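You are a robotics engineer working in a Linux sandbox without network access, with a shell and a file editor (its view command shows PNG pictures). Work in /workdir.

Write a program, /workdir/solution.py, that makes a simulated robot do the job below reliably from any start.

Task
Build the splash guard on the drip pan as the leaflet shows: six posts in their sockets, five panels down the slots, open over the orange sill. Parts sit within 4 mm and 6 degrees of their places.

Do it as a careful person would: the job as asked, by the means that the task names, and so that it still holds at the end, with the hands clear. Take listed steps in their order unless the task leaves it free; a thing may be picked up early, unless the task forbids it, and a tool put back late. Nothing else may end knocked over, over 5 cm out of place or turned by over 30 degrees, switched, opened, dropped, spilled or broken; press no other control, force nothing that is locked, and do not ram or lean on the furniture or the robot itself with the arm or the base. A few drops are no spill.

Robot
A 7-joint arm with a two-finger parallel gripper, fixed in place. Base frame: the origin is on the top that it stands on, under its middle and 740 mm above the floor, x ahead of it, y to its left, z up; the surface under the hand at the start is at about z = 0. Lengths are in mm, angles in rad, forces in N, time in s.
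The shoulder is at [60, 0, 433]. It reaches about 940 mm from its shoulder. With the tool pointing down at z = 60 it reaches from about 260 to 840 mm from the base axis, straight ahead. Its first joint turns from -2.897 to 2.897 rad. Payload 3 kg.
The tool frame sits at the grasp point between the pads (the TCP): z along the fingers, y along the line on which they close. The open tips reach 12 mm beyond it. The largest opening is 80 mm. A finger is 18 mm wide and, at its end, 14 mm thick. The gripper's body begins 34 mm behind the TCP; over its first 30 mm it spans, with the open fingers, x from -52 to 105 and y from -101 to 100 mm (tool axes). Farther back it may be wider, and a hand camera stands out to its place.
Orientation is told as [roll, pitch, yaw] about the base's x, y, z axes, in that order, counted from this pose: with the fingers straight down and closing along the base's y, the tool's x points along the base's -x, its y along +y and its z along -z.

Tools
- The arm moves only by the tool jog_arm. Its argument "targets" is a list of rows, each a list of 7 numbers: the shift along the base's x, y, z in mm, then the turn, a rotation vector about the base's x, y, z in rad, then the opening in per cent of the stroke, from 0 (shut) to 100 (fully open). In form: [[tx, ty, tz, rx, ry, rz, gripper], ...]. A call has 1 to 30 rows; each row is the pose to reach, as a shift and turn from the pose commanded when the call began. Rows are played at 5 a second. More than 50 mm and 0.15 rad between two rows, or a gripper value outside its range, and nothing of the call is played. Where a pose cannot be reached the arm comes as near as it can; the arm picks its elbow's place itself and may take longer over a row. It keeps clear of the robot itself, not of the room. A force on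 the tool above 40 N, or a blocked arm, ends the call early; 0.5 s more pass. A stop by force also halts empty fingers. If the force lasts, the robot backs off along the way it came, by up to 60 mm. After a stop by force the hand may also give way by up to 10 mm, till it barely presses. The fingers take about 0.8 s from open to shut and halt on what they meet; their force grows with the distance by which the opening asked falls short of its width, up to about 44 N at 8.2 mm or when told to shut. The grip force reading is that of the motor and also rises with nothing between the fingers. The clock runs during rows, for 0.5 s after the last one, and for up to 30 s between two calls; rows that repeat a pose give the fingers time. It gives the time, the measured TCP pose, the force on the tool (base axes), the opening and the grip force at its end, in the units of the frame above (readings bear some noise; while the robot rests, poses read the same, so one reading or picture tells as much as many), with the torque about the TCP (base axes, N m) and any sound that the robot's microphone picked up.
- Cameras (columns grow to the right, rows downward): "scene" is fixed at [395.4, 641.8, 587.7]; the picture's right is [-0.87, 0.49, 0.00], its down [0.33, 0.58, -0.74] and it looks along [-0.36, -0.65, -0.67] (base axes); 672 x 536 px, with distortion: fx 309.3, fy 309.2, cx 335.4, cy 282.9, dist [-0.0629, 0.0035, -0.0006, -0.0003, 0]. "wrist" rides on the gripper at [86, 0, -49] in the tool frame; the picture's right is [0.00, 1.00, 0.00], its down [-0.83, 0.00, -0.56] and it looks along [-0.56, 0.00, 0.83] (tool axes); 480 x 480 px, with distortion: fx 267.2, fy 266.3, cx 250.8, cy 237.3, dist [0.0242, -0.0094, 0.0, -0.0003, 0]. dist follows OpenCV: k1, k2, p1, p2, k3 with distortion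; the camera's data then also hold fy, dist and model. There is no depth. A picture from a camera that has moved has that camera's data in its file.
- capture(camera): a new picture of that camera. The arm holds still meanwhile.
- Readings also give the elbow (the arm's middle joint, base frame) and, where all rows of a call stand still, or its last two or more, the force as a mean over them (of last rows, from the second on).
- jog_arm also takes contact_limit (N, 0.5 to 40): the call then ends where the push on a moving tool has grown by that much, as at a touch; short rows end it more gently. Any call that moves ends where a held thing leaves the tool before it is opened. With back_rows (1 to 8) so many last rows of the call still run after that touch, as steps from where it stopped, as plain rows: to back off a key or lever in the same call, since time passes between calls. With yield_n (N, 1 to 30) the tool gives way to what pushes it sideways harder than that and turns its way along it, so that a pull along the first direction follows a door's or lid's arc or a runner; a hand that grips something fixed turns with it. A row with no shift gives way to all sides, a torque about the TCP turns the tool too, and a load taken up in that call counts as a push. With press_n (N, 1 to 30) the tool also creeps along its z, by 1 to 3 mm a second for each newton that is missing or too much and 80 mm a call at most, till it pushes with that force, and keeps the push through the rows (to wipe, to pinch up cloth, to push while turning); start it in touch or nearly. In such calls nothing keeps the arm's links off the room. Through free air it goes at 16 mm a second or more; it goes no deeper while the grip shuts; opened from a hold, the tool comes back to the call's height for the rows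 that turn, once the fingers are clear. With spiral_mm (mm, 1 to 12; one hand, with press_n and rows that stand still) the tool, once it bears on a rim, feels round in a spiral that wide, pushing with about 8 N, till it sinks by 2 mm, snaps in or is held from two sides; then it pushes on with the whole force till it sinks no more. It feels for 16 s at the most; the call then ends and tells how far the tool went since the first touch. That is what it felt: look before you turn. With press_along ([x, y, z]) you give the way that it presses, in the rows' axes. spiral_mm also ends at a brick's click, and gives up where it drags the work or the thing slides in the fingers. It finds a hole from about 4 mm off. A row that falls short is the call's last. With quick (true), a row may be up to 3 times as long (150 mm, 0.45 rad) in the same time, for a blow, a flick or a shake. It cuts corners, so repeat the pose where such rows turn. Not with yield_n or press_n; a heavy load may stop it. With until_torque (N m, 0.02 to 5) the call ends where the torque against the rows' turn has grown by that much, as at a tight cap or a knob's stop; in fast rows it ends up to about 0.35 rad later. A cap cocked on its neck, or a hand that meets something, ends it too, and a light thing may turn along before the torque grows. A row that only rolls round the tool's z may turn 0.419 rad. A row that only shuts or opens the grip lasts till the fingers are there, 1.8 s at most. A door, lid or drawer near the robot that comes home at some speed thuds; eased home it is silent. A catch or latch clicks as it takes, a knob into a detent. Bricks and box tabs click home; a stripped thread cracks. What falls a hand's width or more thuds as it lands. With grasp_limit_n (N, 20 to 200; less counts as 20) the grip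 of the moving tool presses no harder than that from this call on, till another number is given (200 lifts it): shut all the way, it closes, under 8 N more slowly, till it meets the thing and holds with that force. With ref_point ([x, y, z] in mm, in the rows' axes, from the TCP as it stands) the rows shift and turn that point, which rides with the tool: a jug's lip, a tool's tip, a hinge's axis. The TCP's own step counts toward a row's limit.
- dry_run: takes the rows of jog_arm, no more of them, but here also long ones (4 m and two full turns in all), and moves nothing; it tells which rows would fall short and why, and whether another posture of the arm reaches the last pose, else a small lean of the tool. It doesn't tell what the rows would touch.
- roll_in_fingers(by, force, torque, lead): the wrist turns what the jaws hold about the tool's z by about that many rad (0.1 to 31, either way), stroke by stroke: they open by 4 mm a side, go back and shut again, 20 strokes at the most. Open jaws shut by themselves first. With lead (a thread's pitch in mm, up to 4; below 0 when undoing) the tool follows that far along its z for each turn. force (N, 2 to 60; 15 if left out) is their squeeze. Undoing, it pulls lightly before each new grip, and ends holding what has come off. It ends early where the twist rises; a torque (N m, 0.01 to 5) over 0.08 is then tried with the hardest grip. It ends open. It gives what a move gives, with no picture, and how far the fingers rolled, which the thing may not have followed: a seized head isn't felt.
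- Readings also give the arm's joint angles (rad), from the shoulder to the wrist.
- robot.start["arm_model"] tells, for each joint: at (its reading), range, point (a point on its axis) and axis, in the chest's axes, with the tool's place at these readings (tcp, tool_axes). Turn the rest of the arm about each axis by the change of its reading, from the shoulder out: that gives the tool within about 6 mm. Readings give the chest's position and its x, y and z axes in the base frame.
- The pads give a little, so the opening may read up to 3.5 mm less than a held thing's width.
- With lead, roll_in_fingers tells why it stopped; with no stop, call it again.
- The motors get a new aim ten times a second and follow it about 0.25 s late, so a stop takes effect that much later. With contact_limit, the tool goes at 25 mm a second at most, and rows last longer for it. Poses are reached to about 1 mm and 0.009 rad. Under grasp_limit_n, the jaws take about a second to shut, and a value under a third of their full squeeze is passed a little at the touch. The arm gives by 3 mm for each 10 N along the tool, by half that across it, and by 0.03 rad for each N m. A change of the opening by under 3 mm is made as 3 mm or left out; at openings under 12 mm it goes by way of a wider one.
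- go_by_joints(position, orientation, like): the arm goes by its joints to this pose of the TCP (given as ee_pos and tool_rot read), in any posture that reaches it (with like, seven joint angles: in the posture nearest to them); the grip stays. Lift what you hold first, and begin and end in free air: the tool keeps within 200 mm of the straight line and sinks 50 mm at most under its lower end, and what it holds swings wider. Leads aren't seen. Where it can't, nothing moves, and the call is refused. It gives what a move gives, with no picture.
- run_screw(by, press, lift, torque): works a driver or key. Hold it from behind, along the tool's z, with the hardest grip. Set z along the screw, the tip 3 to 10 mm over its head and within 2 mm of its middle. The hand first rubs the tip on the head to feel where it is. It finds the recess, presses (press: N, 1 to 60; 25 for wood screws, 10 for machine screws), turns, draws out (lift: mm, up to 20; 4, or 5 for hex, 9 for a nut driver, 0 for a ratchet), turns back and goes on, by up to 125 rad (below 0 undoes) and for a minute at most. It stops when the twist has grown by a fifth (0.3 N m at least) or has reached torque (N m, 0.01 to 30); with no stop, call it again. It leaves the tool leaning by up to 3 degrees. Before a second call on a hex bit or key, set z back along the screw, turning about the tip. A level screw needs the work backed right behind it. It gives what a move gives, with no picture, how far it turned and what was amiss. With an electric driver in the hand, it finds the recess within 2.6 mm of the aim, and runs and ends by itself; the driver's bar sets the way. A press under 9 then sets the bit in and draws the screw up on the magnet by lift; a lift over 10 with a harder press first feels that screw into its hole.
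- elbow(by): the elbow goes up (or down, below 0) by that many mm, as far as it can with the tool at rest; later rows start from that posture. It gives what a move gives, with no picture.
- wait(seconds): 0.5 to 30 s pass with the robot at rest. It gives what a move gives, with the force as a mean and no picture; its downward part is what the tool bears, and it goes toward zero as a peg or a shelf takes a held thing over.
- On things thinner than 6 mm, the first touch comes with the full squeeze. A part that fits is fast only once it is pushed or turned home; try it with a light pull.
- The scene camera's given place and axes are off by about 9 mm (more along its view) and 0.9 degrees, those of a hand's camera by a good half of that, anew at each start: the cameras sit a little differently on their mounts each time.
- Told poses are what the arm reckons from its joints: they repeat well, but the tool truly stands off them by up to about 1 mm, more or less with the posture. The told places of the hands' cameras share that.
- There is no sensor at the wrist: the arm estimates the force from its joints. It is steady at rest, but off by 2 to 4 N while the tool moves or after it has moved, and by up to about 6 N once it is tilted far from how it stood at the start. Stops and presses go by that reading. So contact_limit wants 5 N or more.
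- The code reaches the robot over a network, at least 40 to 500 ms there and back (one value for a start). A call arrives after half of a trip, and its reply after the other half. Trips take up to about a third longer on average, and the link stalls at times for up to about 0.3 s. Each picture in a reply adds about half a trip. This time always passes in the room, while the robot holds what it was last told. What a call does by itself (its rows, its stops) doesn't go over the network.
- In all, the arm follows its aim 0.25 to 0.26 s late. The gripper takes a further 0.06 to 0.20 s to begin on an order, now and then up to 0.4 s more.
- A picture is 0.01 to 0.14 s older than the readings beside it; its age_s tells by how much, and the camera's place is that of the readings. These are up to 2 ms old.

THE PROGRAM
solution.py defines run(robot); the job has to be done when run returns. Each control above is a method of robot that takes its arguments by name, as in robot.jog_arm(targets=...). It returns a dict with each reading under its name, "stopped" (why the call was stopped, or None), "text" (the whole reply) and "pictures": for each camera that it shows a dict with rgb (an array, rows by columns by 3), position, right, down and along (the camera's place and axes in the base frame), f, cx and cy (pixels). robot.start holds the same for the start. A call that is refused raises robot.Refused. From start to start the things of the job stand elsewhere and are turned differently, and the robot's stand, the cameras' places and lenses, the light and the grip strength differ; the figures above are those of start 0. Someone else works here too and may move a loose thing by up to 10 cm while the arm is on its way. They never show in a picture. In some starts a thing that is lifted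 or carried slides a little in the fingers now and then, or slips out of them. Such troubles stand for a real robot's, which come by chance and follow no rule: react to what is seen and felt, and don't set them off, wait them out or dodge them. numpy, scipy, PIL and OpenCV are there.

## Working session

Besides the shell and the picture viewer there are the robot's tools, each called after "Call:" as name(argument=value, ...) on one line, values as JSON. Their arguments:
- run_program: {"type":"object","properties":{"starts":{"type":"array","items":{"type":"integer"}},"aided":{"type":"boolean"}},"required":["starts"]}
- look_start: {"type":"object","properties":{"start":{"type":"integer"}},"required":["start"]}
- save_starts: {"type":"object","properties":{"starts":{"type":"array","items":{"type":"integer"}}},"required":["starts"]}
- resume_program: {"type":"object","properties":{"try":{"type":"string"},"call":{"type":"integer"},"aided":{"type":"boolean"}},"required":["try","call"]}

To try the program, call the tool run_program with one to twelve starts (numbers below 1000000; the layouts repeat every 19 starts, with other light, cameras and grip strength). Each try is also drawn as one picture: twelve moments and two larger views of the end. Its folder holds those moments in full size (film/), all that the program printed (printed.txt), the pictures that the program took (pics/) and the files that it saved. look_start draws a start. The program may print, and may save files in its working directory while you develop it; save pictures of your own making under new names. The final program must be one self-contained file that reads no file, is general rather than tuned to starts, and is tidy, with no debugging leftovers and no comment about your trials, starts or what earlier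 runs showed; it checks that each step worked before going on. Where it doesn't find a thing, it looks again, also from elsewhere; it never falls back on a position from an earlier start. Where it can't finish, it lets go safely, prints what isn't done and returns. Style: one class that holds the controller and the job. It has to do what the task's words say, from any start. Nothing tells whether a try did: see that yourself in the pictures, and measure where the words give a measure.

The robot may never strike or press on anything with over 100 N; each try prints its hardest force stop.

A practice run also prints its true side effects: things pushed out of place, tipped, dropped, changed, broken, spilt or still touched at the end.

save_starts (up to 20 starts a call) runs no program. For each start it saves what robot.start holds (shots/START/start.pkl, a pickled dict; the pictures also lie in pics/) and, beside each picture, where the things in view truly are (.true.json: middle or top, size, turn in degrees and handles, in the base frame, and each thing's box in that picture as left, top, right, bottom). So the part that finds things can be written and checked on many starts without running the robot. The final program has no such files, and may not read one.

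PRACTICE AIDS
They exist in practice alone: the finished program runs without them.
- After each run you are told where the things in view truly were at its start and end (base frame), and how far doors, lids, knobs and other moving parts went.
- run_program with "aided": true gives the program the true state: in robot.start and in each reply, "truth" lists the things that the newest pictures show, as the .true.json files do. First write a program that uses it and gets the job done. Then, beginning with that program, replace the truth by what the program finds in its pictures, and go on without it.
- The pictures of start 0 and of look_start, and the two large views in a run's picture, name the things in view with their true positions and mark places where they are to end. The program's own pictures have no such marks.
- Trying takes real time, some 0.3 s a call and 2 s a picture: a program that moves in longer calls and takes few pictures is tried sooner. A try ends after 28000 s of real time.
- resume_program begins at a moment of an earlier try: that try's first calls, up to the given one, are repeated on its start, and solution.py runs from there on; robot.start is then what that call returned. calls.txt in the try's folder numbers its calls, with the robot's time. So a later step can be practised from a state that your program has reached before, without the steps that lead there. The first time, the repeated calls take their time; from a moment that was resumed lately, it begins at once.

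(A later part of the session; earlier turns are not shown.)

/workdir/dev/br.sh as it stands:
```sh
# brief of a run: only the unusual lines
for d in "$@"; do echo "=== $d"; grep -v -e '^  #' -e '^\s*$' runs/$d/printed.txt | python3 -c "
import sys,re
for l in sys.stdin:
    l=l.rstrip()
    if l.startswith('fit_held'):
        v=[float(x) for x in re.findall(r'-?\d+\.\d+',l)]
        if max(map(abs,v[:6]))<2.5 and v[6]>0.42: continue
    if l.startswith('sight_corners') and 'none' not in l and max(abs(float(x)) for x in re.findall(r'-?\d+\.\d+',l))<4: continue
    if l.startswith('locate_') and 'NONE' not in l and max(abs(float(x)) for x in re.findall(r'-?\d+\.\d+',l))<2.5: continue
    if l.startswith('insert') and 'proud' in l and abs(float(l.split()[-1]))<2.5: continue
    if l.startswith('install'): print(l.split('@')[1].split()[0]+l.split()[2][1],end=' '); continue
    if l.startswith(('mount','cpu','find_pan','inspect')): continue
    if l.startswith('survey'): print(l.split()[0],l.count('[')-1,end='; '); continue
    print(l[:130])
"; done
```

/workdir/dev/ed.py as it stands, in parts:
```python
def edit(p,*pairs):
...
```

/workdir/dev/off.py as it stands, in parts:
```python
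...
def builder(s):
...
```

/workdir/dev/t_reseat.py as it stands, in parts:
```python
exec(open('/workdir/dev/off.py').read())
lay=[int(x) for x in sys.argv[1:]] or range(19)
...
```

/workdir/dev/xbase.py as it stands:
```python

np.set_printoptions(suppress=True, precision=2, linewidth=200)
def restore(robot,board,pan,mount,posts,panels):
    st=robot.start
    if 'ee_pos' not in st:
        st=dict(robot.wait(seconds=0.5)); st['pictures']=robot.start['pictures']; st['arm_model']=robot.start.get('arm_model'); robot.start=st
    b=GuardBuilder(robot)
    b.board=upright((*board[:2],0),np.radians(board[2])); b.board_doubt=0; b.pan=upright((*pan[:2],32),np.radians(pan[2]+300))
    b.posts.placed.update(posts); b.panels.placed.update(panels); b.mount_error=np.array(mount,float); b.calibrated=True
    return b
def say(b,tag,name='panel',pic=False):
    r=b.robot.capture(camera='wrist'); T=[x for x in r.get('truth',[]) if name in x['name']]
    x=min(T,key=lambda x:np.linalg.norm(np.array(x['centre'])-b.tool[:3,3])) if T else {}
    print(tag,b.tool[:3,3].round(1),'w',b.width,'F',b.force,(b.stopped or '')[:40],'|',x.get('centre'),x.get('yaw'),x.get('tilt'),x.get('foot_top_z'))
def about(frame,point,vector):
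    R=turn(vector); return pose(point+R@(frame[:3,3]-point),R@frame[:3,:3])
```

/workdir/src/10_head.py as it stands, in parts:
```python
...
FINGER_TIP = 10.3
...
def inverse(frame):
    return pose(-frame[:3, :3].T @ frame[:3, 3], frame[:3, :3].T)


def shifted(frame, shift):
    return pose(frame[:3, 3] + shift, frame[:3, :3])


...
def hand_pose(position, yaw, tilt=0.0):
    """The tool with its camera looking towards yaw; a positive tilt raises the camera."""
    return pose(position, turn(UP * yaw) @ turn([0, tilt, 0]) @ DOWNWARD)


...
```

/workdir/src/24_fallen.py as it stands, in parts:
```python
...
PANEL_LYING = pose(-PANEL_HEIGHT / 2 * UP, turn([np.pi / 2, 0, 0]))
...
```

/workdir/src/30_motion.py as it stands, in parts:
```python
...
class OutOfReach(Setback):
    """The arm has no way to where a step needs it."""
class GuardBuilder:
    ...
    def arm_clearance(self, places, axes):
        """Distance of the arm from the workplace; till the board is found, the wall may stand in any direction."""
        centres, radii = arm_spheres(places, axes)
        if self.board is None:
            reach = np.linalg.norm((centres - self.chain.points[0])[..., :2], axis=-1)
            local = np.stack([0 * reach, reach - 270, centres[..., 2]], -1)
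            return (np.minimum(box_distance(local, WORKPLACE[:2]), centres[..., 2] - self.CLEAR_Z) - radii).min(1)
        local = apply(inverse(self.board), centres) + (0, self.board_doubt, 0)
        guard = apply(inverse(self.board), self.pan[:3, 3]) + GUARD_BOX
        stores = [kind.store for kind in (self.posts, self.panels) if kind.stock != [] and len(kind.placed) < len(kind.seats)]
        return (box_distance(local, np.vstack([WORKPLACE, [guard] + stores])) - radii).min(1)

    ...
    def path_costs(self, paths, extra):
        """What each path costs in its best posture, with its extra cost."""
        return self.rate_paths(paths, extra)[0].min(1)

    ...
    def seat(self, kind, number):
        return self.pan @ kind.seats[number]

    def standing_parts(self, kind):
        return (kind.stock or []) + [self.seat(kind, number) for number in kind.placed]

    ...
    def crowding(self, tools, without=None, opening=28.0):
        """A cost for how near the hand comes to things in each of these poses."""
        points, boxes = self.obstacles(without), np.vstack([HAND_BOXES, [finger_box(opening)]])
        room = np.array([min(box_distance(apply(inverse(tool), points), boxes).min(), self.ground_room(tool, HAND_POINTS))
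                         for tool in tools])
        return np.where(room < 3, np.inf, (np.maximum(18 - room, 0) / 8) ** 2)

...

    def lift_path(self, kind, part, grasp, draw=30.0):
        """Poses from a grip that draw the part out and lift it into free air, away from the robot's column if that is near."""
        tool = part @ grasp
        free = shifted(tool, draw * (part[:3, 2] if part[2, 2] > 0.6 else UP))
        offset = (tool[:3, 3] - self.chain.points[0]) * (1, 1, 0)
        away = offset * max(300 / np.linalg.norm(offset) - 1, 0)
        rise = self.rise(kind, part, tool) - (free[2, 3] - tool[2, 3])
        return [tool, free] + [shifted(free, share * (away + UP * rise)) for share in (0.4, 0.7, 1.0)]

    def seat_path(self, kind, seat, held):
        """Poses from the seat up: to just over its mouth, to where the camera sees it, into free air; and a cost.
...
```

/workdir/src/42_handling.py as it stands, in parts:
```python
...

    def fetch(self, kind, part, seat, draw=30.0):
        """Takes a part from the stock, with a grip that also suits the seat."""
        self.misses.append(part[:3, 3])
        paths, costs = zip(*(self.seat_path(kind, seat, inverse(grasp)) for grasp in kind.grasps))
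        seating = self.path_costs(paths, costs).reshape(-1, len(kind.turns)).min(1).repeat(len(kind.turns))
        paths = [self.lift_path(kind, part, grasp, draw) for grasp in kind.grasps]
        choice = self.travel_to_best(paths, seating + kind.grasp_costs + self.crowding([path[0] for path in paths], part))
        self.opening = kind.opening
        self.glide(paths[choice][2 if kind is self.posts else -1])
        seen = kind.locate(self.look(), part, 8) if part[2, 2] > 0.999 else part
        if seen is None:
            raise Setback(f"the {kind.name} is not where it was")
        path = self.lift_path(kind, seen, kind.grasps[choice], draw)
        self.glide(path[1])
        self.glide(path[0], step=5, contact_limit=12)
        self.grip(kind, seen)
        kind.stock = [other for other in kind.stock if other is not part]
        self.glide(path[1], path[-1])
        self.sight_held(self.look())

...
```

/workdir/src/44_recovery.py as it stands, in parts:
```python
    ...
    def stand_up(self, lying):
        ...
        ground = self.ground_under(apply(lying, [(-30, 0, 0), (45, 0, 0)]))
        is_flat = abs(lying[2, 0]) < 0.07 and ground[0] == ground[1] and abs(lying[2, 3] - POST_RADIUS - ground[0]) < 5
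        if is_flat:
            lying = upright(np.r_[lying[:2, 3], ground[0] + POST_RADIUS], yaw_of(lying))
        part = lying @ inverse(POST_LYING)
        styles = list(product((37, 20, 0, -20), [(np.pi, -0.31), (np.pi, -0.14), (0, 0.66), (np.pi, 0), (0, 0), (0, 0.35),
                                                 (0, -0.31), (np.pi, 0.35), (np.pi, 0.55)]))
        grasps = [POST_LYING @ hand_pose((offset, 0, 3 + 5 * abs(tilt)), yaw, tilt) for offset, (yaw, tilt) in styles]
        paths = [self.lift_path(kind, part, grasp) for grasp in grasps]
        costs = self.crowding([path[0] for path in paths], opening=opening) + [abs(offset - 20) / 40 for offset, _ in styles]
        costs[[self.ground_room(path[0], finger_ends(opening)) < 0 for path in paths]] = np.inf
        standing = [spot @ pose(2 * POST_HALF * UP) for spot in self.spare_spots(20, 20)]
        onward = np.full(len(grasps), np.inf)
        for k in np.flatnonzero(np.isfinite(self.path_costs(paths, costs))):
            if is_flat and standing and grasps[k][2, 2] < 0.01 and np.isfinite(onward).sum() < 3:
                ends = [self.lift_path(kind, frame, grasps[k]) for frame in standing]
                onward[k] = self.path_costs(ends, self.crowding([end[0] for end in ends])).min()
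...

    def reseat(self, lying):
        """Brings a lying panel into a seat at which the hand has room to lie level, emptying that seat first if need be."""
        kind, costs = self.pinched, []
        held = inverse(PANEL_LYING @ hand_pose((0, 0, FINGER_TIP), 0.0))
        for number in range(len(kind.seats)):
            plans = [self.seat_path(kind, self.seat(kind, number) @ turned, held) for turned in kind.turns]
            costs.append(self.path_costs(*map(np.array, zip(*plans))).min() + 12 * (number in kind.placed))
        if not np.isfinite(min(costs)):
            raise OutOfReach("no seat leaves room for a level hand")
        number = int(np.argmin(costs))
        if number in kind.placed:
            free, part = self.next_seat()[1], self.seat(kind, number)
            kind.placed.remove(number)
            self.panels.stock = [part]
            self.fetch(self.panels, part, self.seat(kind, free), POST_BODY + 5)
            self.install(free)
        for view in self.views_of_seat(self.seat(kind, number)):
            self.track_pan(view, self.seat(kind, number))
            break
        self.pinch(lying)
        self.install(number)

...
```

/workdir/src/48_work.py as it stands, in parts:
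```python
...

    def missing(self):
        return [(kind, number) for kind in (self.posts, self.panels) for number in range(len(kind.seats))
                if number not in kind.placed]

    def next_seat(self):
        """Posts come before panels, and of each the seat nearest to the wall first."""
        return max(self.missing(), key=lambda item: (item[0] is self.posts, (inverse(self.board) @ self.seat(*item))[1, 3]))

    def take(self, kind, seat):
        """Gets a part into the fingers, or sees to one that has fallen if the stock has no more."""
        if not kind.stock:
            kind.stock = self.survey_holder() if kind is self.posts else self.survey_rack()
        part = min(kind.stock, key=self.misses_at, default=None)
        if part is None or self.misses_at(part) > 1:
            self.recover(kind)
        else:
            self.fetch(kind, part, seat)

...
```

```bash
cd /workdir && grep -v '^  #' runs/034_start21/printed.txt | head -50 | cut -c1-200
```

```text
find_pan@5 [-1.3, 0.7, 0.0] [0.0, 0.0, -0.5]
inspect@5 {0, 1, 2, 3, 4, 5} {0, 1, 2, 3}
survey_rack@9 []
search_fallen@15 n=3 ([129.3, -268.5, 30.1], [-6.5, -14.3, -115.1]) mark 1.00 truth ([129.0, -269.0, 28.0], 85, -115.0)
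search_fallen@30 n=3 ([128.6, -268.7, 30.0], [4.6, 14.2, 64.9]) mark 1.00 truth ([129.0, -269.0, 28.0], 85, -115.0)
Setback: no posture of the arm gets there.
find_pan@34 [-0.8, -0.2, 0.0] [0.0, 0.0, -0.0]
inspect@34 {0, 1, 2, 3, 4, 5} {0, 1, 2}
survey_rack@38 []
search_fallen@46 n=3 ([129.3, -269.0, 29.1], [-4.1, -13.2, -115.0]) mark 1.00 truth ([129.0, -269.0, 28.0], 85, -115.0)
search_fallen@67 n=3 ([128.7, -268.9, 30.4], [-4.7, -14.1, -115.3]) mark 1.00 truth ([129.0, -269.0, 28.0], 85, -115.0)
sight_corners@70 2:[-1.8, -1.4] 3:[-2.1, -1.2] 4:[-2.0, -1.7]
fit_held@83 top [4.6, 0.4, 1.2] low [4.1, 0.4, 0.9] share 0.74 tilt -37 x -0
pinch@83 w=78.8
fit_held@90 top [0.1, 0.2, -0.2] low [0.2, 0.2, 0.1] share 0.63 tilt 123 x 5
insert@93 OUT
fit_held@95 top [-0.0, 0.0, -0.1] low [-0.0, 0.0, 0.1] share 0.63 tilt 98 x 5
insert@98 OUT
fit_held@100 top [0.0, -0.0, 0.0] low [-0.0, -0.0, -0.0] share 0.61 tilt 82 x 5
insert@103 OUT
fit_held@105 top [0.0, -0.1, 0.1] low [0.0, -0.1, -0.1] share 0.63 tilt 90 x 5
insert@108 OUT
fit_held@110 top [-0.0, 0.0, -0.1] low [0.0, 0.0, 0.1] share 0.64 tilt 107 x 5
insert@113 OUT
fit_held@115 top [-0.0, 0.1, -0.1] low [-0.0, 0.1, 0.1] share 0.61 tilt 89 x 5
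insert@118 OUT
fit_held@120 top [0.0, -0.0, 0.1] low [0.0, -0.0, 0.0] share 0.63 tilt 70 x 5
insert@123 OUT
fit_held@125 top [-0.0, -0.0, -0.0] low [-0.0, -0.0, -0.0] share 0.63 tilt 72 x 5
insert@128 OUT
Setback: the panel does not enter its seat.
set_down@140 w=79.9
put_back@140 done
find_pan@146 [-1.5, 1.2, 0.0] [0.0, 0.0, -0.2]
inspect@146 {0, 1, 2, 3, 4, 5} {0, 1, 2}
survey_rack@150 []
search_fallen@156 n=3 ([143.7, -275.4, 31.1], [1.9, -1.1, 63.7]) mark 1.00 truth ([143.0, -275.0, 30.0], 90, -116.0)
search_fallen@171 n=3 ([142.8, -275.0, 31.5], [-0.4, -0.1, -115.9]) mark 1.00 truth ([143.0, -275.0, 30.0], 90, -116.0)
sight_corners@174 2:[-1.8, -1.0] 3:[-2.0, -1.1] 4:[-2.0, -1.3]
fit_held@184 top [1.4, 0.5, -0.6] low [1.7, 0.5, 0.7] share 0.64 tilt 14 x -0
pinch@184 w=79.1
fit_held@192 top [0.0, 0.0, -0.0] low [0.1, 0.0, -0.1] share 0.71 tilt -12 x 1
insert@195 OUT
fit_held@197 top [-0.0, -0.0, 0.0] low [0.1, -0.0, -0.1] share 0.74 tilt -16 x 1
insert@200 OUT
fit_held@202 top [-0.0, 0.0, 0.1] low [0.0, 0.0, -0.1] share 0.73 tilt -23 x 1
insert@205 OUT
fit_held@207 top [0.0, -0.1, -0.1] low [0.1, -0.1, -0.0] share 0.76 tilt -28 x 1
insert@210 OUT
fit_held@212 top [-0.1, 0.1, 0.1] low [-0.1, 0.1, 0.0] share 0.74 tilt -29 x 1
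```

View /workdir/runs/034_start21/film.png

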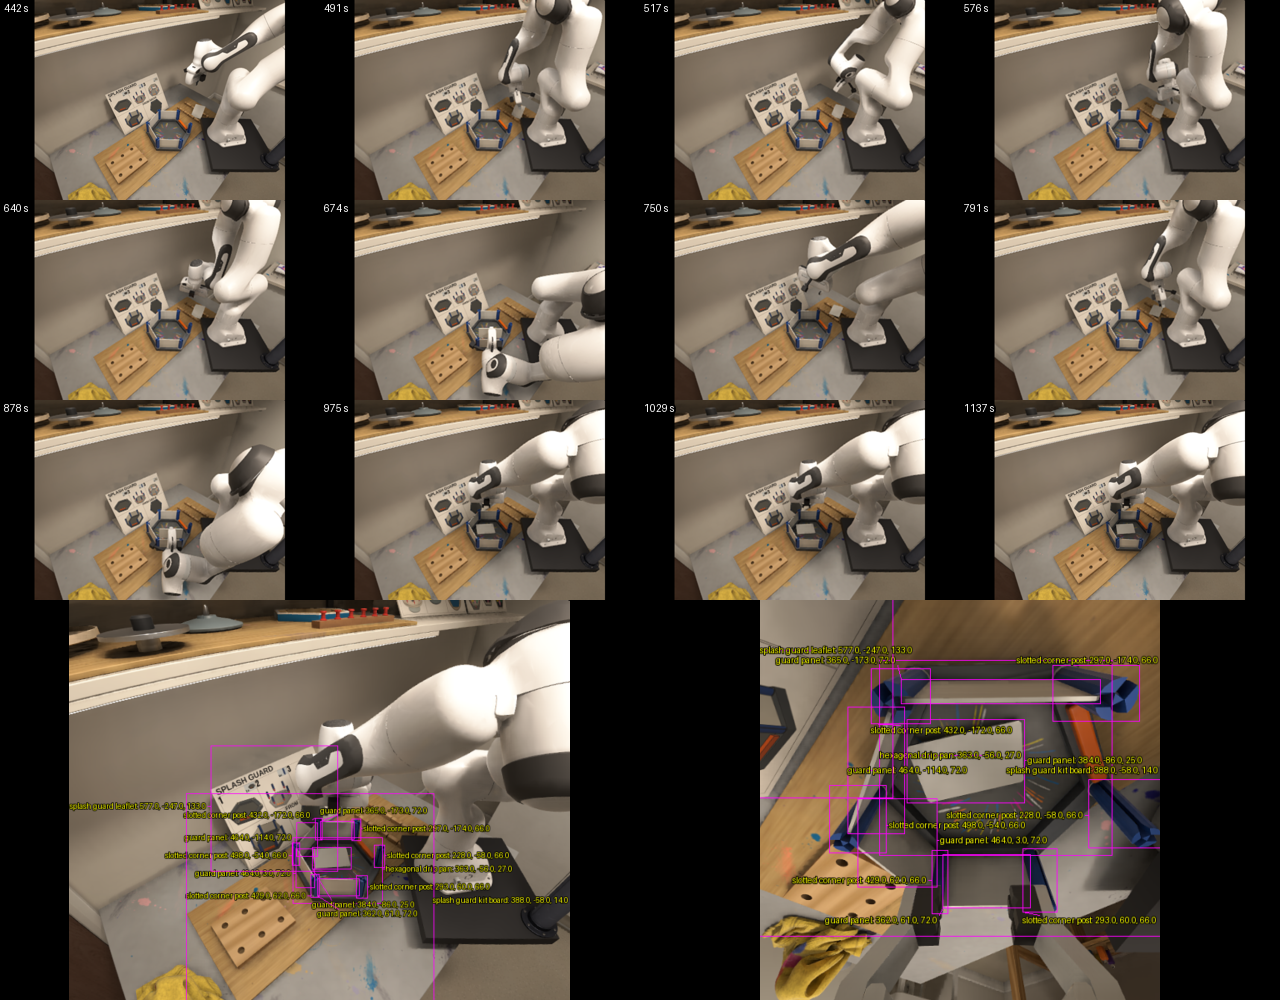

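```bash
cd /workdir && grep -v '^  #' runs/034_start21/printed.txt | sed -n 50,100p | cut -c1-200
```

```text
fit_held@212 top [-0.1, 0.1, 0.1] low [-0.1, 0.1, 0.0] share 0.74 tilt -29 x 1
insert@215 OUT
fit_held@217 top [0.1, -0.1, 0.1] low [-0.0, -0.1, -0.2] share 0.74 tilt -28 x 1
insert@220 OUT
fit_held@222 top [-0.0, 0.1, 0.1] low [-0.1, 0.1, -0.0] share 0.71 tilt -30 x 1
insert@225 OUT
fit_held@227 top [0.0, -0.0, 0.0] low [0.1, -0.0, -0.1] share 0.73 tilt -33 x 1
insert@230 OUT
Setback: the panel does not enter its seat.
ODD 233 ['heard: thud, thud', 'stopped: the held thing left the tool; the commanded pose is now the measured one']
Setback: the held thing left the tool; the commanded pose is now the measured one.
find_pan@237 [-1.6, 1.4, 0.0] [0.0, 0.0, -0.1]
inspect@237 {0, 1, 2, 3, 4, 5} {0, 1, 2}
survey_rack@241 []
search_fallen@248 n=3 ([383.6, -86.4, 26.3], [3.4, 5.2, -168.6]) mark 0.99 truth ([384.0, -86.0, 25.0], 85, -169.0)
search_fallen@254 n=3 ([383.1, -85.8, 26.5], [-5.4, -5.5, 10.8]) mark 0.99 truth ([384.0, -86.0, 25.0], 85, -169.0)
Setback: the fallen panel cannot be taken.
find_pan@257 [-0.5, -0.6, 0.0] [0.0, 0.0, -0.0]
inspect@257 {0, 1, 2, 3, 4, 5} {0, 1, 2}
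survey_rack@261 []
search_fallen@269 n=3 ([383.0, -85.9, 26.9], [-4.5, -5.7, 10.9]) mark 0.99 truth ([384.0, -86.0, 25.0], 85, -169.0)
search_fallen@275 n=3 ([383.1, -85.8, 26.3], [5.0, 5.4, -169.0]) mark 0.99 truth ([384.0, -86.0, 25.0], 85, -169.0)
Setback: the fallen panel cannot be taken.
find_pan@278 [-0.3, 0.1, 0.0] [0.0, 0.0, -0.3]
inspect@278 {0, 1, 2, 3, 4, 5} {0, 1, 2}
survey_rack@282 []
search_fallen@290 n=3 ([383.4, -86.0, 26.4], [4.7, 5.1, -168.8]) mark 0.99 truth ([384.0, -86.0, 25.0], 85, -169.0)
search_fallen@296 n=3 ([383.1, -85.7, 26.4], [5.1, 5.6, -168.8]) mark 0.99 truth ([384.0, -86.0, 25.0], 85, -169.0)
Setback: the fallen panel cannot be taken.
find_pan@299 [0.6, 0.0, 0.0] [0.0, 0.0, 0.3]
inspect@299 {0, 1, 2, 3, 4, 5} {0, 1, 2}
survey_rack@303 []
search_fallen@311 n=3 ([383.0, -86.0, 26.5], [4.8, 5.2, -169.0]) mark 0.99 truth ([384.0, -86.0, 25.0], 85, -169.0)
search_fallen@317 n=3 ([383.2, -85.6, 26.3], [5.2, 5.2, -168.8]) mark 0.99 truth ([384.0, -86.0, 25.0], 85, -169.0)
Setback: the fallen panel cannot be taken.
Not done: not in place: panel 4, panel 5.
cpu 75
                                                                                                                                                                                                        
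```

```bash
cd /workdir && python3 - <<'EOF'
exec(open('/workdir/dev/ed.py').read())
edit('/workdir/src/44_recovery.py',
(('    def reseat(self','        for view in self.views_of_seat'),
'''    def level_cost(self, number):
        """What it costs to bring a pinched panel into that seat, with the hand lying level beside the guard."""
        kind, held = self.pinched, inverse(PANEL_LYING @ hand_pose((0, 0, FINGER_TIP), 0.0))
        plans = [self.seat_path(kind, self.seat(kind, number) @ turned, held) for turned in kind.turns]
        return self.path_costs(*zip(*plans)).min()

    def reseat(self, lying):
        """Brings a lying panel into the empty seat that suits a level hand best."""
        kind = self.pinched
        cost, number = min((self.level_cost(number), number) for number in self.empty_seats(kind))
        if not np.isfinite(cost):
            raise OutOfReach("no empty seat leaves room for a level hand")
'''))
edit('/workdir/src/48_work.py',
(('    def missing(self','    def take('),
'''    def missing(self):
        return [(kind, number) for kind in (self.posts, self.panels) for number in self.empty_seats(kind)]

    def next_seat(self):
        """Posts come first, and seats near the wall. Seats that a fallen panel could be brought to are kept for last."""
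        kind = self.posts if self.empty_seats(self.posts) else self.panels
        return kind, max(self.empty_seats(kind), key=lambda number: (kind is self.panels and self.level_cost(number) > 16,
                                                                     (inverse(self.board) @ self.seat(kind, number))[1, 3]))

'''))
edit('/workdir/src/30_motion.py',
("    def standing_parts(self","""    def empty_seats(self, kind):
        return [number for number in range(len(kind.seats)) if number not in kind.placed]

    def standing_parts(self"""),
("kind.stock != [] and len(kind.placed) < len(kind.seats)]","kind.stock != [] and self.empty_seats(kind)]"),
("def lift_path(self, kind, part, grasp, draw=30.0):","def lift_path(self, kind, part, grasp):"),
("free = shifted(tool, draw * (","free = shifted(tool, 30 * ("))
edit('/workdir/src/42_handling.py',
("def fetch(self, kind, part, seat, draw=30.0):","def fetch(self, kind, part, seat):"),
("self.lift_path(kind, part, grasp, draw)","self.lift_path(kind, part, grasp)"),
("kind.grasps[choice], draw)","kind.grasps[choice])"))
EOF
cat > dev/t_plan.py <<'EOF'
exec(open('/workdir/dev/off.py').read())
def plan(b,kind,part,seat):
    paths, costs = zip(*(b.seat_path(kind, seat, inverse(grasp)) for grasp in kind.grasps))
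    each=b.path_costs(paths, costs)
    seating = each.reshape(-1, len(kind.turns)).min(1).repeat(len(kind.turns))
    lifts = [b.lift_path(kind, part, grasp) for grasp in kind.grasps]
    c=b.path_costs(lifts, seating + kind.grasp_costs + b.crowding([p[0] for p in lifts], part)); k=c.argmin()
    n=len(kind.turns); j=k//n*n+each[k//n*n:k//n*n+n].argmin()
    g=kind.grasps[k]; drop=(paths[j][0]-seat@kind.grasps[j])[2,3]
    return f"{c[k]:.0f}(x{abs(g[0,3]):.0f},t{np.degrees(np.arccos(-g[2,2])):.0f},d{drop:.0f},n{np.isfinite(c).sum()})"
for s in [int(x) for x in sys.argv[1:]] or range(19):
    b,posts,panels=builder(s)
    b.posts.placed.update(range(6)); b.posts.stock=[]
    b.panels.stock=sorted(panels,key=b.reach_to,reverse=True); out=[]
    while b.missing():
        kind,n=b.next_seat(); part=kind.stock[0]
        out.append(f"{n}:"+plan(b,kind,part,b.seat(kind,n))); kind.stock=kind.stock[1:]; kind.placed.add(n)
    print(s,' '.join(out),'level',round(b.level_cost(n)),flush=True)
EOF
time python3 dev/t_plan.py
```

```text
0 0:3(x0,t0,d0,n26) 4:5(x0,t0,d0,n24) 3:10(x0,t0,d0,n23) 1:6(x0,t0,d0,n17) 2:8(x0,t0,d0,n15) level 10
1 0:4(x0,t0,d0,n26) 4:10(x12,t0,d0,n25) 3:17(x12,t0,d0,n23) 1:6(x0,t0,d0,n14) 2:10(x0,t0,d0,n14) level 10
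2 1:7(x0,t0,d0,n19) 0:11(x34,t15,d0,n13) 4:19(x34,t42,d30,n6) 2:12(x34,t0,d0,n12) 3:13(x34,t15,d0,n5) level 10
3 1:3(x0,t0,d0,n26) 0:3(x0,t0,d0,n22) 2:4(x0,t0,d0,n24) 3:6(x0,t0,d0,n19) 4:7(x0,t0,d0,n20) level 11
4 0:3(x0,t0,d0,n26) 4:5(x0,t0,d0,n25) 3:11(x0,t0,d0,n23) 1:6(x0,t0,d0,n17) 2:8(x0,t0,d0,n15) level 11
5 3:4(x0,t0,d0,n26) 4:3(x0,t0,d0,n26) 2:13(x12,t0,d0,n25) 1:20(x34,t0,d0,n10) 0:11(x0,t0,d0,n14) level 10
6 4:5(x0,t0,d0,n18) 0:4(x0,t0,d0,n22) 3:14(x12,t0,d0,n20) 1:7(x0,t0,d0,n15) 2:18(x34,t42,d30,n2) level 10
7 0:3(x0,t0,d0,n26) 4:5(x0,t0,d0,n25) 3:11(x0,t0,d0,n25) 1:6(x0,t0,d0,n17) 2:9(x0,t0,d0,n14) level 10
8 1:4(x0,t0,d0,n25) 0:4(x0,t0,d0,n24) 2:6(x0,t0,d0,n24) 3:7(x0,t0,d0,n23) 4:11(x12,t0,d0,n10) level 11
9 2:4(x0,t0,d0,n25) 3:4(x0,t0,d0,n24) 1:7(x0,t0,d0,n25) 4:6(x0,t0,d0,n26) 0:12(x18,t0,d0,n11) level 12
10 1:3(x0,t0,d0,n24) 0:4(x0,t0,d0,n23) 4:11(x0,t0,d0,n21) 2:6(x0,t0,d0,n13) 3:8(x0,t0,d0,n14) level 10
11 2:4(x0,t0,d0,n24) 3:5(x0,t0,d0,n21) 1:8(x0,t0,d0,n22) 0:8(x0,t0,d0,n25) 4:11(x12,t0,d0,n11) level 12
12 0:3(x0,t0,d0,n22) 4:5(x0,t0,d0,n21) 3:10(x0,t0,d0,n18) 1:7(x0,t0,d0,n19) 2:10(x12,t0,d0,n9) level 11
13 4:3(x0,t0,d0,n25) 0:3(x0,t0,d0,n24) 3:8(x0,t0,d0,n24) 1:6(x0,t0,d0,n25) 2:11(x18,t0,d0,n11) level 10
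14 1:5(x0,t0,d0,n24) 0:7(x0,t0,d0,n23) 2:6(x0,t0,d0,n19) 3:9(x0,t0,d0,n15) 4:27(x59,t45,d30,n1) level 12
15 4:4(x0,t0,d0,n25) 3:4(x0,t0,d0,n24) 2:9(x0,t0,d0,n24) 0:7(x0,t0,d0,n25) 1:11(x12,t0,d0,n11) level 11
16 4:3(x0,t0,d0,n26) 3:3(x0,t0,d0,n26) 2:8(x0,t0,d0,n25) 0:6(x0,t0,d0,n18) 1:10(x0,t0,d0,n19) level 11
17 1:3(x0,t0,d0,n25) 0:4(x0,t0,d0,n24) 2:6(x0,t0,d0,n25) 3:6(x0,t0,d0,n25) 4:11(x18,t0,d0,n11) level 11
18 3:3(x0,t0,d0,n26) 4:3(x0,t0,d0,n26) 2:5(x0,t0,d0,n25) 1:7(x0,t0,d0,n19) 0:8(x0,t0,d0,n19) level 11
real	3m6.814s
user	3m2.658s
sys	0m4.047s
```

```bash
cd /workdir && python3 dev/mk.py
```

```text
DROPS=[]
STOP=99
RESUME=None
```

Call:
run_program(starts=[59,33,44,43], aided=true)

```text
start 59: the program ran to its end; ended at 413 s after 255 calls; force stops 0; side effects: none; picture: runs/035_start59/film.png
truly, at the start (base frame, mm): hexagonal drip pan middle [361.0, -56.0, 27.0], turned -59.0 degrees; slotted corner post middle [614.0, 239.0, 60.0], turned -135.0 degrees; slotted corner post middle [568.0, 193.0, 60.0], turned -110.0 degrees; slotted corner post middle [522.0, 147.0, 60.0], turned -85.0 degrees; slotted corner post middle [677.0, 175.0, 60.0], turned -60.0 degrees; slotted corner post middle [631.0, 129.0, 60.0], turned -35.0 degrees; slotted corner post middle [585.0, 83.0, 60.0], turned -10.0 degrees; guard panel middle [105.0, -199.0, 48.0], turned -135.0 degrees; guard panel middle [139.0, -233.0, 48.0], turned -135.0 degrees; guard panel middle [172.0, -267.0, 48.0], turned -135.0 degrees; guard panel middle [206.0, -301.0, 48.0], turned -135.0 degrees; guard panel middle [240.0, -335.0, 48.0], turned -135.0 degrees; rumpled yellow t-shirt middle [735.0, 372.0, 36.0], its own corners (two of the hem, then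 the upper outer ends) [[792.0, 428.0, 2.0], [748.0, 369.0, 2.0], [637.0, 404.0, 1.0], [833.0, 352.0, 1.0]], the middle of its top edge [668.0, 323.0, 5.0], 19% lying open
truly, at the end (base frame, mm): hexagonal drip pan middle [362.0, -56.0, 27.0], turned -58.0 degrees; slotted corner post middle [227.0, -60.0, 66.0], turned 62.0 degrees; slotted corner post middle [298.0, -175.0, 66.0], turned 2.0 degrees; slotted corner post middle [433.0, -171.0, 66.0], turned -179.0 degrees; slotted corner post middle [291.0, 59.0, 66.0], turned -118.0 degrees; slotted corner post middle [426.0, 63.0, 66.0], turned -59.0 degrees; slotted corner post middle [497.0, -52.0, 66.0], turned -118.0 degrees; guard panel middle [359.0, 61.0, 72.0], turned 2.0 degrees; guard panel middle [462.0, 6.0, 72.0], turned -58.0 degrees; guard panel middle [259.0, 0.0, 72.0], turned 62.0 degrees; guard panel middle [364.0, -172.0, 72.0], turned 2.0 degrees; guard panel middle [465.0, -112.0, 72.0], turned -118.0 degrees; splash guard kit board middle [387.0, -58.0, 14.0], turned -135.0 degrees; splash guard leaflet middle [577.0, -247.0, 133.0], turned -135.0 degrees

start 33: the program ran to its end; ended at 437 s after 273 calls; force stops 0; side effects: none; picture: runs/035_start33/film.png
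truly, at the start (base frame, mm): hexagonal drip pan middle [384.0, 73.0, 27.0], turned -54.0 degrees; slotted corner post middle [685.0, 310.0, 60.0], turned -135.0 degrees; slotted corner post middle [639.0, 264.0, 60.0], turned -110.0 degrees; slotted corner post middle [593.0, 218.0, 60.0], turned -85.0 degrees; slotted corner post middle [748.0, 246.0, 60.0], turned -60.0 degrees; slotted corner post middle [702.0, 200.0, 60.0], turned -35.0 degrees; slotted corner post middle [656.0, 154.0, 60.0], turned -10.0 degrees; guard panel middle [175.0, -129.0, 48.0], turned -135.0 degrees; guard panel middle [209.0, -163.0, 48.0], turned -135.0 degrees; guard panel middle [243.0, -197.0, 48.0], turned -135.0 degrees; guard panel middle [277.0, -231.0, 48.0], turned -135.0 degrees; guard panel middle [311.0, -265.0, 48.0], turned -135.0 degrees; splash guard leaflet middle [647.0, -177.0, 133.0], turned -135.0 degrees; splash guard kit board middle [458.0, 13.0, 14.0], turned -135.0 degrees
truly, at the end (base frame, mm): hexagonal drip pan middle [385.0, 75.0, 27.0], turned -54.0 degrees; slotted corner post middle [251.0, 60.0, 66.0], turned 66.0 degrees; slotted corner post middle [330.0, -48.0, 66.0], turned 126.0 degrees; slotted corner post middle [465.0, -34.0, 66.0], turned -174.0 degrees; slotted corner post middle [306.0, 184.0, 66.0], turned -114.0 degrees; slotted corner post middle [440.0, 198.0, 66.0], turned -54.0 degrees; slotted corner post middle [520.0, 89.0, 66.0], turned -114.0 degrees; guard panel middle [279.0, 123.0, 72.0], turned -114.0 degrees; guard panel middle [374.0, 191.0, 72.0], turned -174.0 degrees; guard panel middle [481.0, 144.0, 72.0], turned -54.0 degrees; guard panel middle [398.0, -41.0, 72.0], turned -174.0 degrees; guard panel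 middle [493.0, 27.0, 72.0], turned -114.0 degrees; splash guard kit board middle [458.0, 13.0, 14.0], turned -135.0 degrees; splash guard leaflet middle [647.0, -177.0, 133.0], turned -135.0 degrees

start 44: the program ran to its end; ended at 674 s after 423 calls; force stops 0; side effects: none; picture: runs/035_start44/film.png
truly, at the start (base frame, mm): hexagonal drip pan middle [444.0, 59.0, 27.0], turned 46.0 degrees; slotted corner post middle [720.0, 345.0, 60.0], turned -135.0 degrees; slotted corner post middle [674.0, 299.0, 60.0], turned -110.0 degrees; slotted corner post middle [628.0, 253.0, 60.0], turned -85.0 degrees; slotted corner post middle [783.0, 281.0, 60.0], turned -60.0 degrees; slotted corner post middle [738.0, 235.0, 60.0], turned -35.0 degrees; slotted corner post middle [692.0, 189.0, 60.0], turned -10.0 degrees; guard panel middle [211.0, -93.0, 48.0], turned -135.0 degrees; guard panel middle [245.0, -127.0, 48.0], turned -135.0 degrees; guard panel middle [279.0, -161.0, 48.0], turned -135.0 degrees; guard panel middle [312.0, -195.0, 48.0], turned -135.0 degrees; guard panel middle [346.0, -229.0, 48.0], turned -135.0 degrees; splash guard kit board middle [494.0, 48.0, 14.0], turned -135.0 degrees; splash guard leaflet middle [683.0, -141.0, 133.0], turned -135.0 degrees
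truly, at the end (base frame, mm): hexagonal drip pan middle [444.0, 59.0, 27.0], turned 46.0 degrees; slotted corner post middle [313.0, 92.0, 66.0], turned 46.0 degrees; slotted corner post middle [350.0, -38.0, 66.0], turned 106.0 degrees; slotted corner post middle [481.0, -71.0, 66.0], turned 166.0 degrees; slotted corner post middle [407.0, 189.0, 66.0], turned -14.0 degrees; slotted corner post middle [538.0, 156.0, 66.0], turned -74.0 degrees; slotted corner post middle [575.0, 26.0, 66.0], turned -134.0 degrees; guard panel middle [474.0, 172.0, 72.0], turned 166.0 degrees; guard panel middle [332.0, 27.0, 72.0], turned -74.0 degrees; guard panel middle [360.0, 140.0, 72.0], turned -134.0 degrees; guard panel middle [557.0, 91.0, 72.0], turned -74.0 degrees; guard panel middle [416.0, -54.0, 72.0], turned 166.0 degrees; splash guard kit board middle [494.0, 48.0, 14.0], turned -135.0 degrees; splash guard leaflet middle [683.0, -141.0, 133.0], turned -135.0 degrees

start 43: the program ran to its end; ended at 400 s after 245 calls; force stops 0; side effects: none; picture: runs/035_start43/film.png
truly, at the start (base frame, mm): hexagonal drip pan middle [335.0, -185.0, 27.0], turned 97.0 degrees; slotted corner post middle [703.0, -265.0, 60.0], turned 180.0 degrees; slotted corner post middle [638.0, -265.0, 60.0], turned -155.0 degrees; slotted corner post middle [573.0, -265.0, 60.0], turned -130.0 degrees; slotted corner post middle [703.0, -355.0, 60.0], turned -105.0 degrees; slotted corner post middle [638.0, -355.0, 60.0], turned -80.0 degrees; slotted corner post middle [573.0, -355.0, 60.0], turned -55.0 degrees; guard panel middle [33.0, -215.0, 48.0], turned 180.0 degrees; guard panel middle [33.0, -263.0, 48.0], turned 180.0 degrees; guard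 panel middle [33.0, -311.0, 48.0], turned 180.0 degrees; guard panel middle [33.0, -359.0, 48.0], turned 180.0 degrees; guard panel middle [33.0, -407.0, 48.0], turned 180.0 degrees
truly, at the end (base frame, mm): hexagonal drip pan middle [335.0, -185.0, 27.0], turned 97.0 degrees; slotted corner post middle [443.0, -104.0, 66.0], turned 157.0 degrees; slotted corner post middle [459.0, -238.0, 66.0], turned -143.0 degrees; slotted corner post middle [352.0, -319.0, 66.0], turned 157.0 degrees; slotted corner post middle [318.0, -51.0, 66.0], turned -22.0 degrees; slotted corner post middle [210.0, -133.0, 66.0], turned 37.0 degrees; slotted corner post middle [227.0, -267.0, 66.0], turned 97.0 degrees; guard panel middle [382.0, -78.0, 72.0], turned -23.0 degrees; guard panel middle [264.0, -92.0, 72.0], turned 37.0 degrees; guard panel middle [218.0, -200.0, 72.0], turned 97.0 degrees; guard panel middle [406.0, -278.0, 72.0], turned -143.0 degrees; guard panel middle [289.0, -293.0, 72.0], turned 157.0 degrees; splash guard kit board middle [333.0, -315.0, 14.0], turned -180.0 degrees
```

```bash
cd /workdir && sh dev/br.sh 035_start59 035_start33 035_start44 035_start43 | head -70
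```

```text
=== 035_start59
survey_holder@14 6; 33o 52o 73o 91o 110o 130o survey_rack@133 5; 155a 177a insert@194 proud 27.7
lower@205 press 2.0
207a 231a 252a The splash guard is built.
=== 035_start33
survey_holder@13 6; fit_held@22 top [0.9, -0.1, -0.7] low [2.5, 0.1, -0.7] share 0.68 tilt 0 x 0
32o 50o 68o 88o 107o ODD 116 ['stopped in row 5: the held thing left the tool; the commanded pose is now the measured one']
Setback: stopped in row 5: the held thing left the tool; the commanded pose is now the measured one.
survey_holder@123 1; 148o survey_rack@151 5; 174a 197a 216a 238a insert@255 proud 27.6
lower@264 press 2.0
266a The splash guard is built.
=== 035_start44
survey_holder@13 6; 32o 51o 70o 89o 108o 129o survey_rack@132 5; 152a 171a ODD 179 ['stopped in row 4: the held thing left the tool; the commanded pose is now the measured one']
Setback: stopped in row 4: the held thing left the tool; the commanded pose is now the measured one.
survey_rack@186 3; locate_panel@192 [-0.4, 4.9, 0.0] [-0.0, 0.0, 5.0]
ODD 196 ['stopped in row 4: the held thing left the tool; the commanded pose is now the measured one']
Setback: stopped in row 4: the held thing left the tool; the commanded pose is now the measured one.
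survey_rack@202 3; locate_panel@208 NONE
Setback: the panel is not where it was.
survey_rack@215 3; 241a insert@257 proud 27.9
lower@264 press 1.8
Setback: the hand falls short of its aim.
survey_rack@271 1; locate_panel@276 NONE
Setback: the panel is not where it was.
survey_rack@283 1; search_fallen@290 n=3 ([238.2, -137.6, 25.9], [-5.3, -12.8, -40.7]) mark 0.48 truth ([274.0, -181.0, 64.0], 17, -133.0)
search_fallen@298 n=3 ([272.3, -181.4, 60.6], [87.1, 16.3, 46.1]) mark 0.48 truth ([274.0, -181.0, 64.0], 17, -133.0)
search_fallen@305 n=3 ([233.9, -135.1, 27.2], [0.2, -5.4, 134.3]) mark 0.56 truth ([274.0, -181.0, 64.0], 17, -133.0)
search_fallen@315 n=3 ([273.4, -180.3, 66.1], [87.7, -16.1, -132.3]) mark 0.55 truth ([274.0, -181.0, 64.0], 17, -133.0)
search_fallen@321 n=3 ([406.2, 92.8, 42.6], [-15.1, 2.0, 48.2]) mark 0.49 truth ([274.0, -181.0, 64.0], 17, -133.0)
search_fallen@327 n=3 ([397.2, 102.7, 33.6], [24.6, 0.7, -134.5]) mark 0.63 truth ([274.0, -181.0, 64.0], 17, -133.0)
Setback: the fallen panel cannot be taken.
survey_rack@332 1; search_fallen@339 n=3 ([402.9, 98.2, 41.1], [19.2, -2.3, -130.9]) mark 0.50 truth ([274.0, -181.0, 64.0], 17, -133.0)
search_fallen@345 n=3 ([401.9, 98.3, 34.7], [-21.4, 0.0, 47.6]) mark 0.57 truth ([274.0, -181.0, 64.0], 17, -133.0)
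search_fallen@357 n=3 ([232.6, -132.5, 26.0], [-1.1, -5.5, 136.8]) mark 0.53 truth ([274.0, -181.0, 64.0], 17, -133.0)
search_fallen@368 n=3 ([274.6, -181.7, 62.7], [-86.5, 17.2, 46.7]) mark 0.64 truth ([274.0, -181.0, 64.0], 17, -133.0)
387a The splash guard is built.
=== 035_start43
survey_holder@14 6; 32o 50o 68o fit_held@82 top [0.3, 0.0, -0.1] low [0.3, 0.0, -0.1] share 0.40 tilt 32 x 7
87o 106o 128o survey_rack@134 5; 154a 173a 195a 219a 240a The splash guard is built.
```

```bash
cd /workdir && grep -E '^  #(17[3-9]|18[0-1]|19[0-9]|20[0-9]|25[5-9]|26[0-9]) ' runs/035_start44/printed.txt | cut -c1-190 | awk '{print}' | head -60; cat dev/ld.py; cat dev/mont.py
```

```text
  #173 dry_run every row is in reach
  #174 jog t=271.8 p=[293.3, -188.8, 206.8] F=[0.3, 0.7, -2.4] w=26.0 q=[1.34, 0.62, -1.68, 2.93, 1.18, 0.67, 0.89] 
  #175 capture {'camera': 'wrist'}
  #176 jog t=273.7 p=[269.5, -170.2, 109.5] F=[-0.4, 1.6, -3.9] w=26.0 q=[0.77, 0.65, -0.96, 2.84, 1.76, 0.53, 0.49] 
  #177 jog t=276.0 p=[269.7, -170.0, 78.8] F=[0.2, 1.5, -0.9] w=26.0 q=[0.69, 0.78, -0.85, 2.78, 1.9, 0.59, 0.41] 
  #178 jog t=277.4 p=[269.7, -170.0, 78.8] F=[0.2, 1.5, -1.1] w=3.0 q=[0.69, 0.78, -0.85, 2.78, 1.9, 0.59, 0.41] 
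  #179 jog t=278.7 p=[287.5, -185.1, 185.0] F=[-0.6, -0.3, -3.0] w=0.0 q=[1.22, 0.46, -1.56, 2.94, 1.19, 0.5, 0.87] stopped in row 4: the held thing left the tool; the commande
  #180 jog t=279.6 p=[287.6, -185.0, 215.8] F=[0.8, -1.0, -3.8] w=0.0 q=[1.44, 0.6, -1.8, 2.96, 1.12, 0.66, 0.94] 
  #181 go_ t=282.0 p=[444.6, 103.9, 323.2] F=[1.5, -0.5, -3.3] w=0.0 q=[2.28, 0.65, -1.98, 2.64, 0.75, 0.94, 1.28] dq=0.05 
  #190 dry_run every row is in reach
  #191 jog t=300.4 p=[288.1, -195.7, 207.2] F=[-0.4, 2.0, -2.7] w=26.0 q=[1.31, 0.6, -1.69, 2.93, 1.18, 0.66, -2.19] 
  #192 capture {'camera': 'wrist'}
  #193 jog t=302.2 p=[264.6, -176.2, 109.0] F=[0.0, -0.1, -1.6] w=26.0 q=[0.72, 0.64, -0.94, 2.84, 1.77, 0.51, -2.7] 
  #194 jog t=304.7 p=[264.3, -175.8, 79.2] F=[-1.0, 0.6, -0.1] w=26.0 q=[0.65, 0.76, -0.84, 2.78, 1.91, 0.57, -2.78] 
  #195 jog t=306.0 p=[264.3, -175.7, 79.1] F=[-0.8, 0.5, 0.0] w=3.0 q=[0.65, 0.76, -0.84, 2.78, 1.91, 0.57, -2.78] 
  #196 jog t=307.6 p=[283.7, -193.6, 193.1] F=[0.1, 0.4, -2.6] w=0.0 q=[1.24, 0.5, -1.62, 2.94, 1.16, 0.55, -2.27] stopped in row 4: the held thing left the tool; the commande
  #197 jog t=308.4 p=[283.8, -193.9, 215.5] F=[-1.0, 0.7, -3.8] w=0.0 q=[1.39, 0.6, -1.78, 2.96, 1.11, 0.66, -2.23] 
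  #198 go_ t=310.9 p=[407.5, 39.0, 323.2] F=[-0.4, -1.1, -2.1] w=0.0 q=[2.14, 0.98, -1.98, 2.75, 0.97, 1.17, -1.13] dq=0.00 
  #199 capture {'camera': 'wrist'}
  #200 go_ t=314.9 p=[318.5, -28.0, 174.5] F=[-1.8, 0.8, -1.6] w=0.0 q=[0.92, -0.07, -1.06, 2.94, -0.21, 0.57, -1.8] dq=0.06 
  #201 go_ t=317.1 p=[294.5, -177.8, 269.4] F=[0.9, 1.2, -2.7] w=0.0 q=[0.3, -0.97, -1.21, 2.95, -1.09, 1.04, -2.26] dq=0.04 
  #202 capture {'camera': 'wrist'}
  #203 go_ t=321.7 p=[249.3, -85.1, 193.2] F=[-0.2, -0.1, -2.2] w=0.0 q=[0.65, -0.39, -1.42, 2.94, -0.28, 0.89, -2.26] dq=0.01 
  #204 go_ t=323.6 p=[239.1, -139.7, 168.9] F=[0.8, 0.5, -3.7] w=0.0 q=[1.0, 0.17, -1.62, 2.93, 0.51, 0.73, -2.23] dq=0.01 
  #205 go_ t=325.4 p=[281.4, -203.5, 207.0] F=[-1.3, 0.6, -3.7] w=0.0 q=[1.28, 0.59, -1.69, 2.93, 1.16, 0.64, -2.19] dq=0.02 
  #206 dry_run every row is in reach
  #207 jog t=327.3 p=[281.1, -203.4, 207.1] F=[-1.6, 0.6, -3.3] w=26.0 q=[1.28, 0.59, -1.7, 2.93, 1.16, 0.65, -2.19] 
  #208 capture {'camera': 'wrist'}
  #209 jog t=328.9 p=[281.1, -203.6, 214.7] F=[-1.7, 1.0, -4.3] w=30.0 q=[1.32, 0.62, -1.74, 2.94, 1.14, 0.68, -2.18] 
  #255 capture {'camera': 'wrist'}
  #256 jog t=407.8 p=[504.6, 163.3, 194.4] F=[-1.6, 0.7, -3.3] w=3.0 q=[0.52, 0.56, -0.31, 1.95, 0.46, 1.4, 0.18] 
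  #257 jog t=411.9 p=[505.2, 163.9, 130.4] F=[-0.4, 0.2, -1.7] w=3.0 q=[0.49, 0.7, -0.27, 1.91, 0.5, 1.31, 0.14] 
  #258 jog t=413.3 p=[505.2, 163.9, 130.5] F=[-0.4, -0.2, -1.3] w=22.0 q=[0.49, 0.7, -0.27, 1.91, 0.5, 1.31, 0.14] 
  #259 jog t=414.9 p=[504.7, 164.3, 221.0] F=[-1.2, 0.8, -1.7] w=22.0 q=[0.53, 0.51, -0.33, 1.96, 0.45, 1.44, 0.2] 
  #260 jog t=416.2 p=[504.7, 164.3, 220.9] F=[-1.1, 0.9, -1.5] w=0.0 q=[0.53, 0.51, -0.33, 1.96, 0.45, 1.44, 0.2] 
  #261 go_ t=418.7 p=[473.5, 172.6, 232.1] F=[1.9, 0.1, -2.9] w=0.0 q=[0.48, 0.09, -0.09, 2.57, 0.02, 0.48, 0.63] dq=0.02 
  #262 dry_run every row is in reach
  #263 jog t=420.1 p=[473.0, 172.6, 207.3] F=[0.5, 0.7, -1.9] w=0.0 q=[0.48, 0.15, -0.08, 2.57, 0.03, 0.42, 0.62] 
  #264 jog t=425.1 p=[473.9, 173.3, 124.1] F=[-1.6, -0.5, 8.6] w=0.0 q=[0.45, 0.41, -0.04, 2.52, 0.08, 0.21, 0.58] 
  #265 jog t=427.0 p=[472.7, 171.5, 228.0] F=[-1.3, 0.1, -1.9] w=0.0 q=[0.48, 0.09, -0.09, 2.58, 0.02, 0.47, 0.63] 
  #266 jog t=427.8 p=[472.7, 171.5, 228.0] F=[-1.5, -0.1, -1.9] w=0.0 q=[0.48, 0.09, -0.09, 2.58, 0.02, 0.47, 0.63] 
  #267 go_ t=429.8 p=[422.0, 96.7, 323.4] F=[0.6, 0.4, -1.8] w=0.0 q=[0.26, -0.36, 0.0, 2.76, -0.0, 0.74, 1.31] dq=0.00 
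  #268 capture {'camera': 'wrist'}
  #269 go_ t=434.0 p=[356.1, -85.3, 315.4] F=[-1.2, 0.8, -0.1] w=0.0 q=[0.29, -0.71, -0.68, 2.94, -0.57, 0.86, -0.49] dq=0.03 
import pickle,sys,glob
sys.path.insert(0,'/workdir/dev')
from mont import mont
exec(''.join(open(f).read() for f in sorted(glob.glob('/workdir/src/[12]*.py'))))
np.set_printoptions(suppress=True,precision=2,linewidth=200)
def tool_of(r): return pose(r["ee_pos"], Rotation.from_euler("xyz", r["tool_rot"]).as_matrix() @ DOWNWARD)
def rundir(run,start=None): return glob.glob(f'/workdir/runs/{int(run):03d}_start{"*" if start is None else start}')[0]
def load(run,start=None): return pickle.load(open(rundir(run,start)+'/log.pkl','rb'))
def mount_of(run,start=None):
    l=[l for l in open(rundir(run,start)+'/printed.txt') if l.startswith('mount')][0]
    return np.array(eval(l[l.index('['):l.index(']')+1]))
def shots(L):
    out={}; last=L[0][2]
    for n,(name,kw,r) in enumerate(L):
        if 'ee_pos' in r: last=r
        if name=='capture': out[n]=(r['pictures'][kw['camera']],tool_of(last),last['gripper_width'],r.get('truth'))
    return out
def bgr(pic,g=1.3): return np.clip(pic['rgb'][:,:,::-1].astype(float)*g,0,255).astype(np.uint8).copy()

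def mnt(L): return inverse(tool_of(L[0][2]))@camera_frame(L[0][2]['pictures']['wrist'])
def calib(run,start):
    """mount error and pan by the present fit_mount, on the run's first four wrist views after the start"""
    L=load(run,start); S=shots(L); l=[l for l in open(rundir(run,start)+'/printed.txt') if l.startswith('mount')][0]
    w=l[l.index(']')+1:].replace('[','').replace(']','').split(); pan=upright([float(x) for x in w[:3]],np.radians(float(w[3])))
    n0=[n for n in S if n+6 in S and n+2 in S and n+4 in S and abs(L[n-1][2]['joint angles'][0]-L[n+5][2]['joint angles'][0])<0.3][0]
    return fit_mount([make_view(S[n][0],mnt(L)) for n in range(n0,n0+7,2)],pan)
import sys,numpy as np,cv2
def mont(ims,cols,out,scale=1):
    ims=[cv2.resize(i,None,fx=scale,fy=scale,interpolation=cv2.INTER_CUBIC if scale>1 else cv2.INTER_AREA) for i in ims]
    h=max(i.shape[0] for i in ims); w=max(i.shape[1] for i in ims)
    rows=(len(ims)+cols-1)//cols
    M=np.zeros((rows*h,cols*w,3),np.uint8)
    for k,i in enumerate(ims): M[k//cols*h:k//cols*h+i.shape[0],k%cols*w:k%cols*w+i.shape[1]]=i
    cv2.imwrite(out,M)
if __name__=='__main__':
    mont([cv2.imread(f) for f in sys.argv[4:]],int(sys.argv[2]),sys.argv[1],float(sys.argv[3]))
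```

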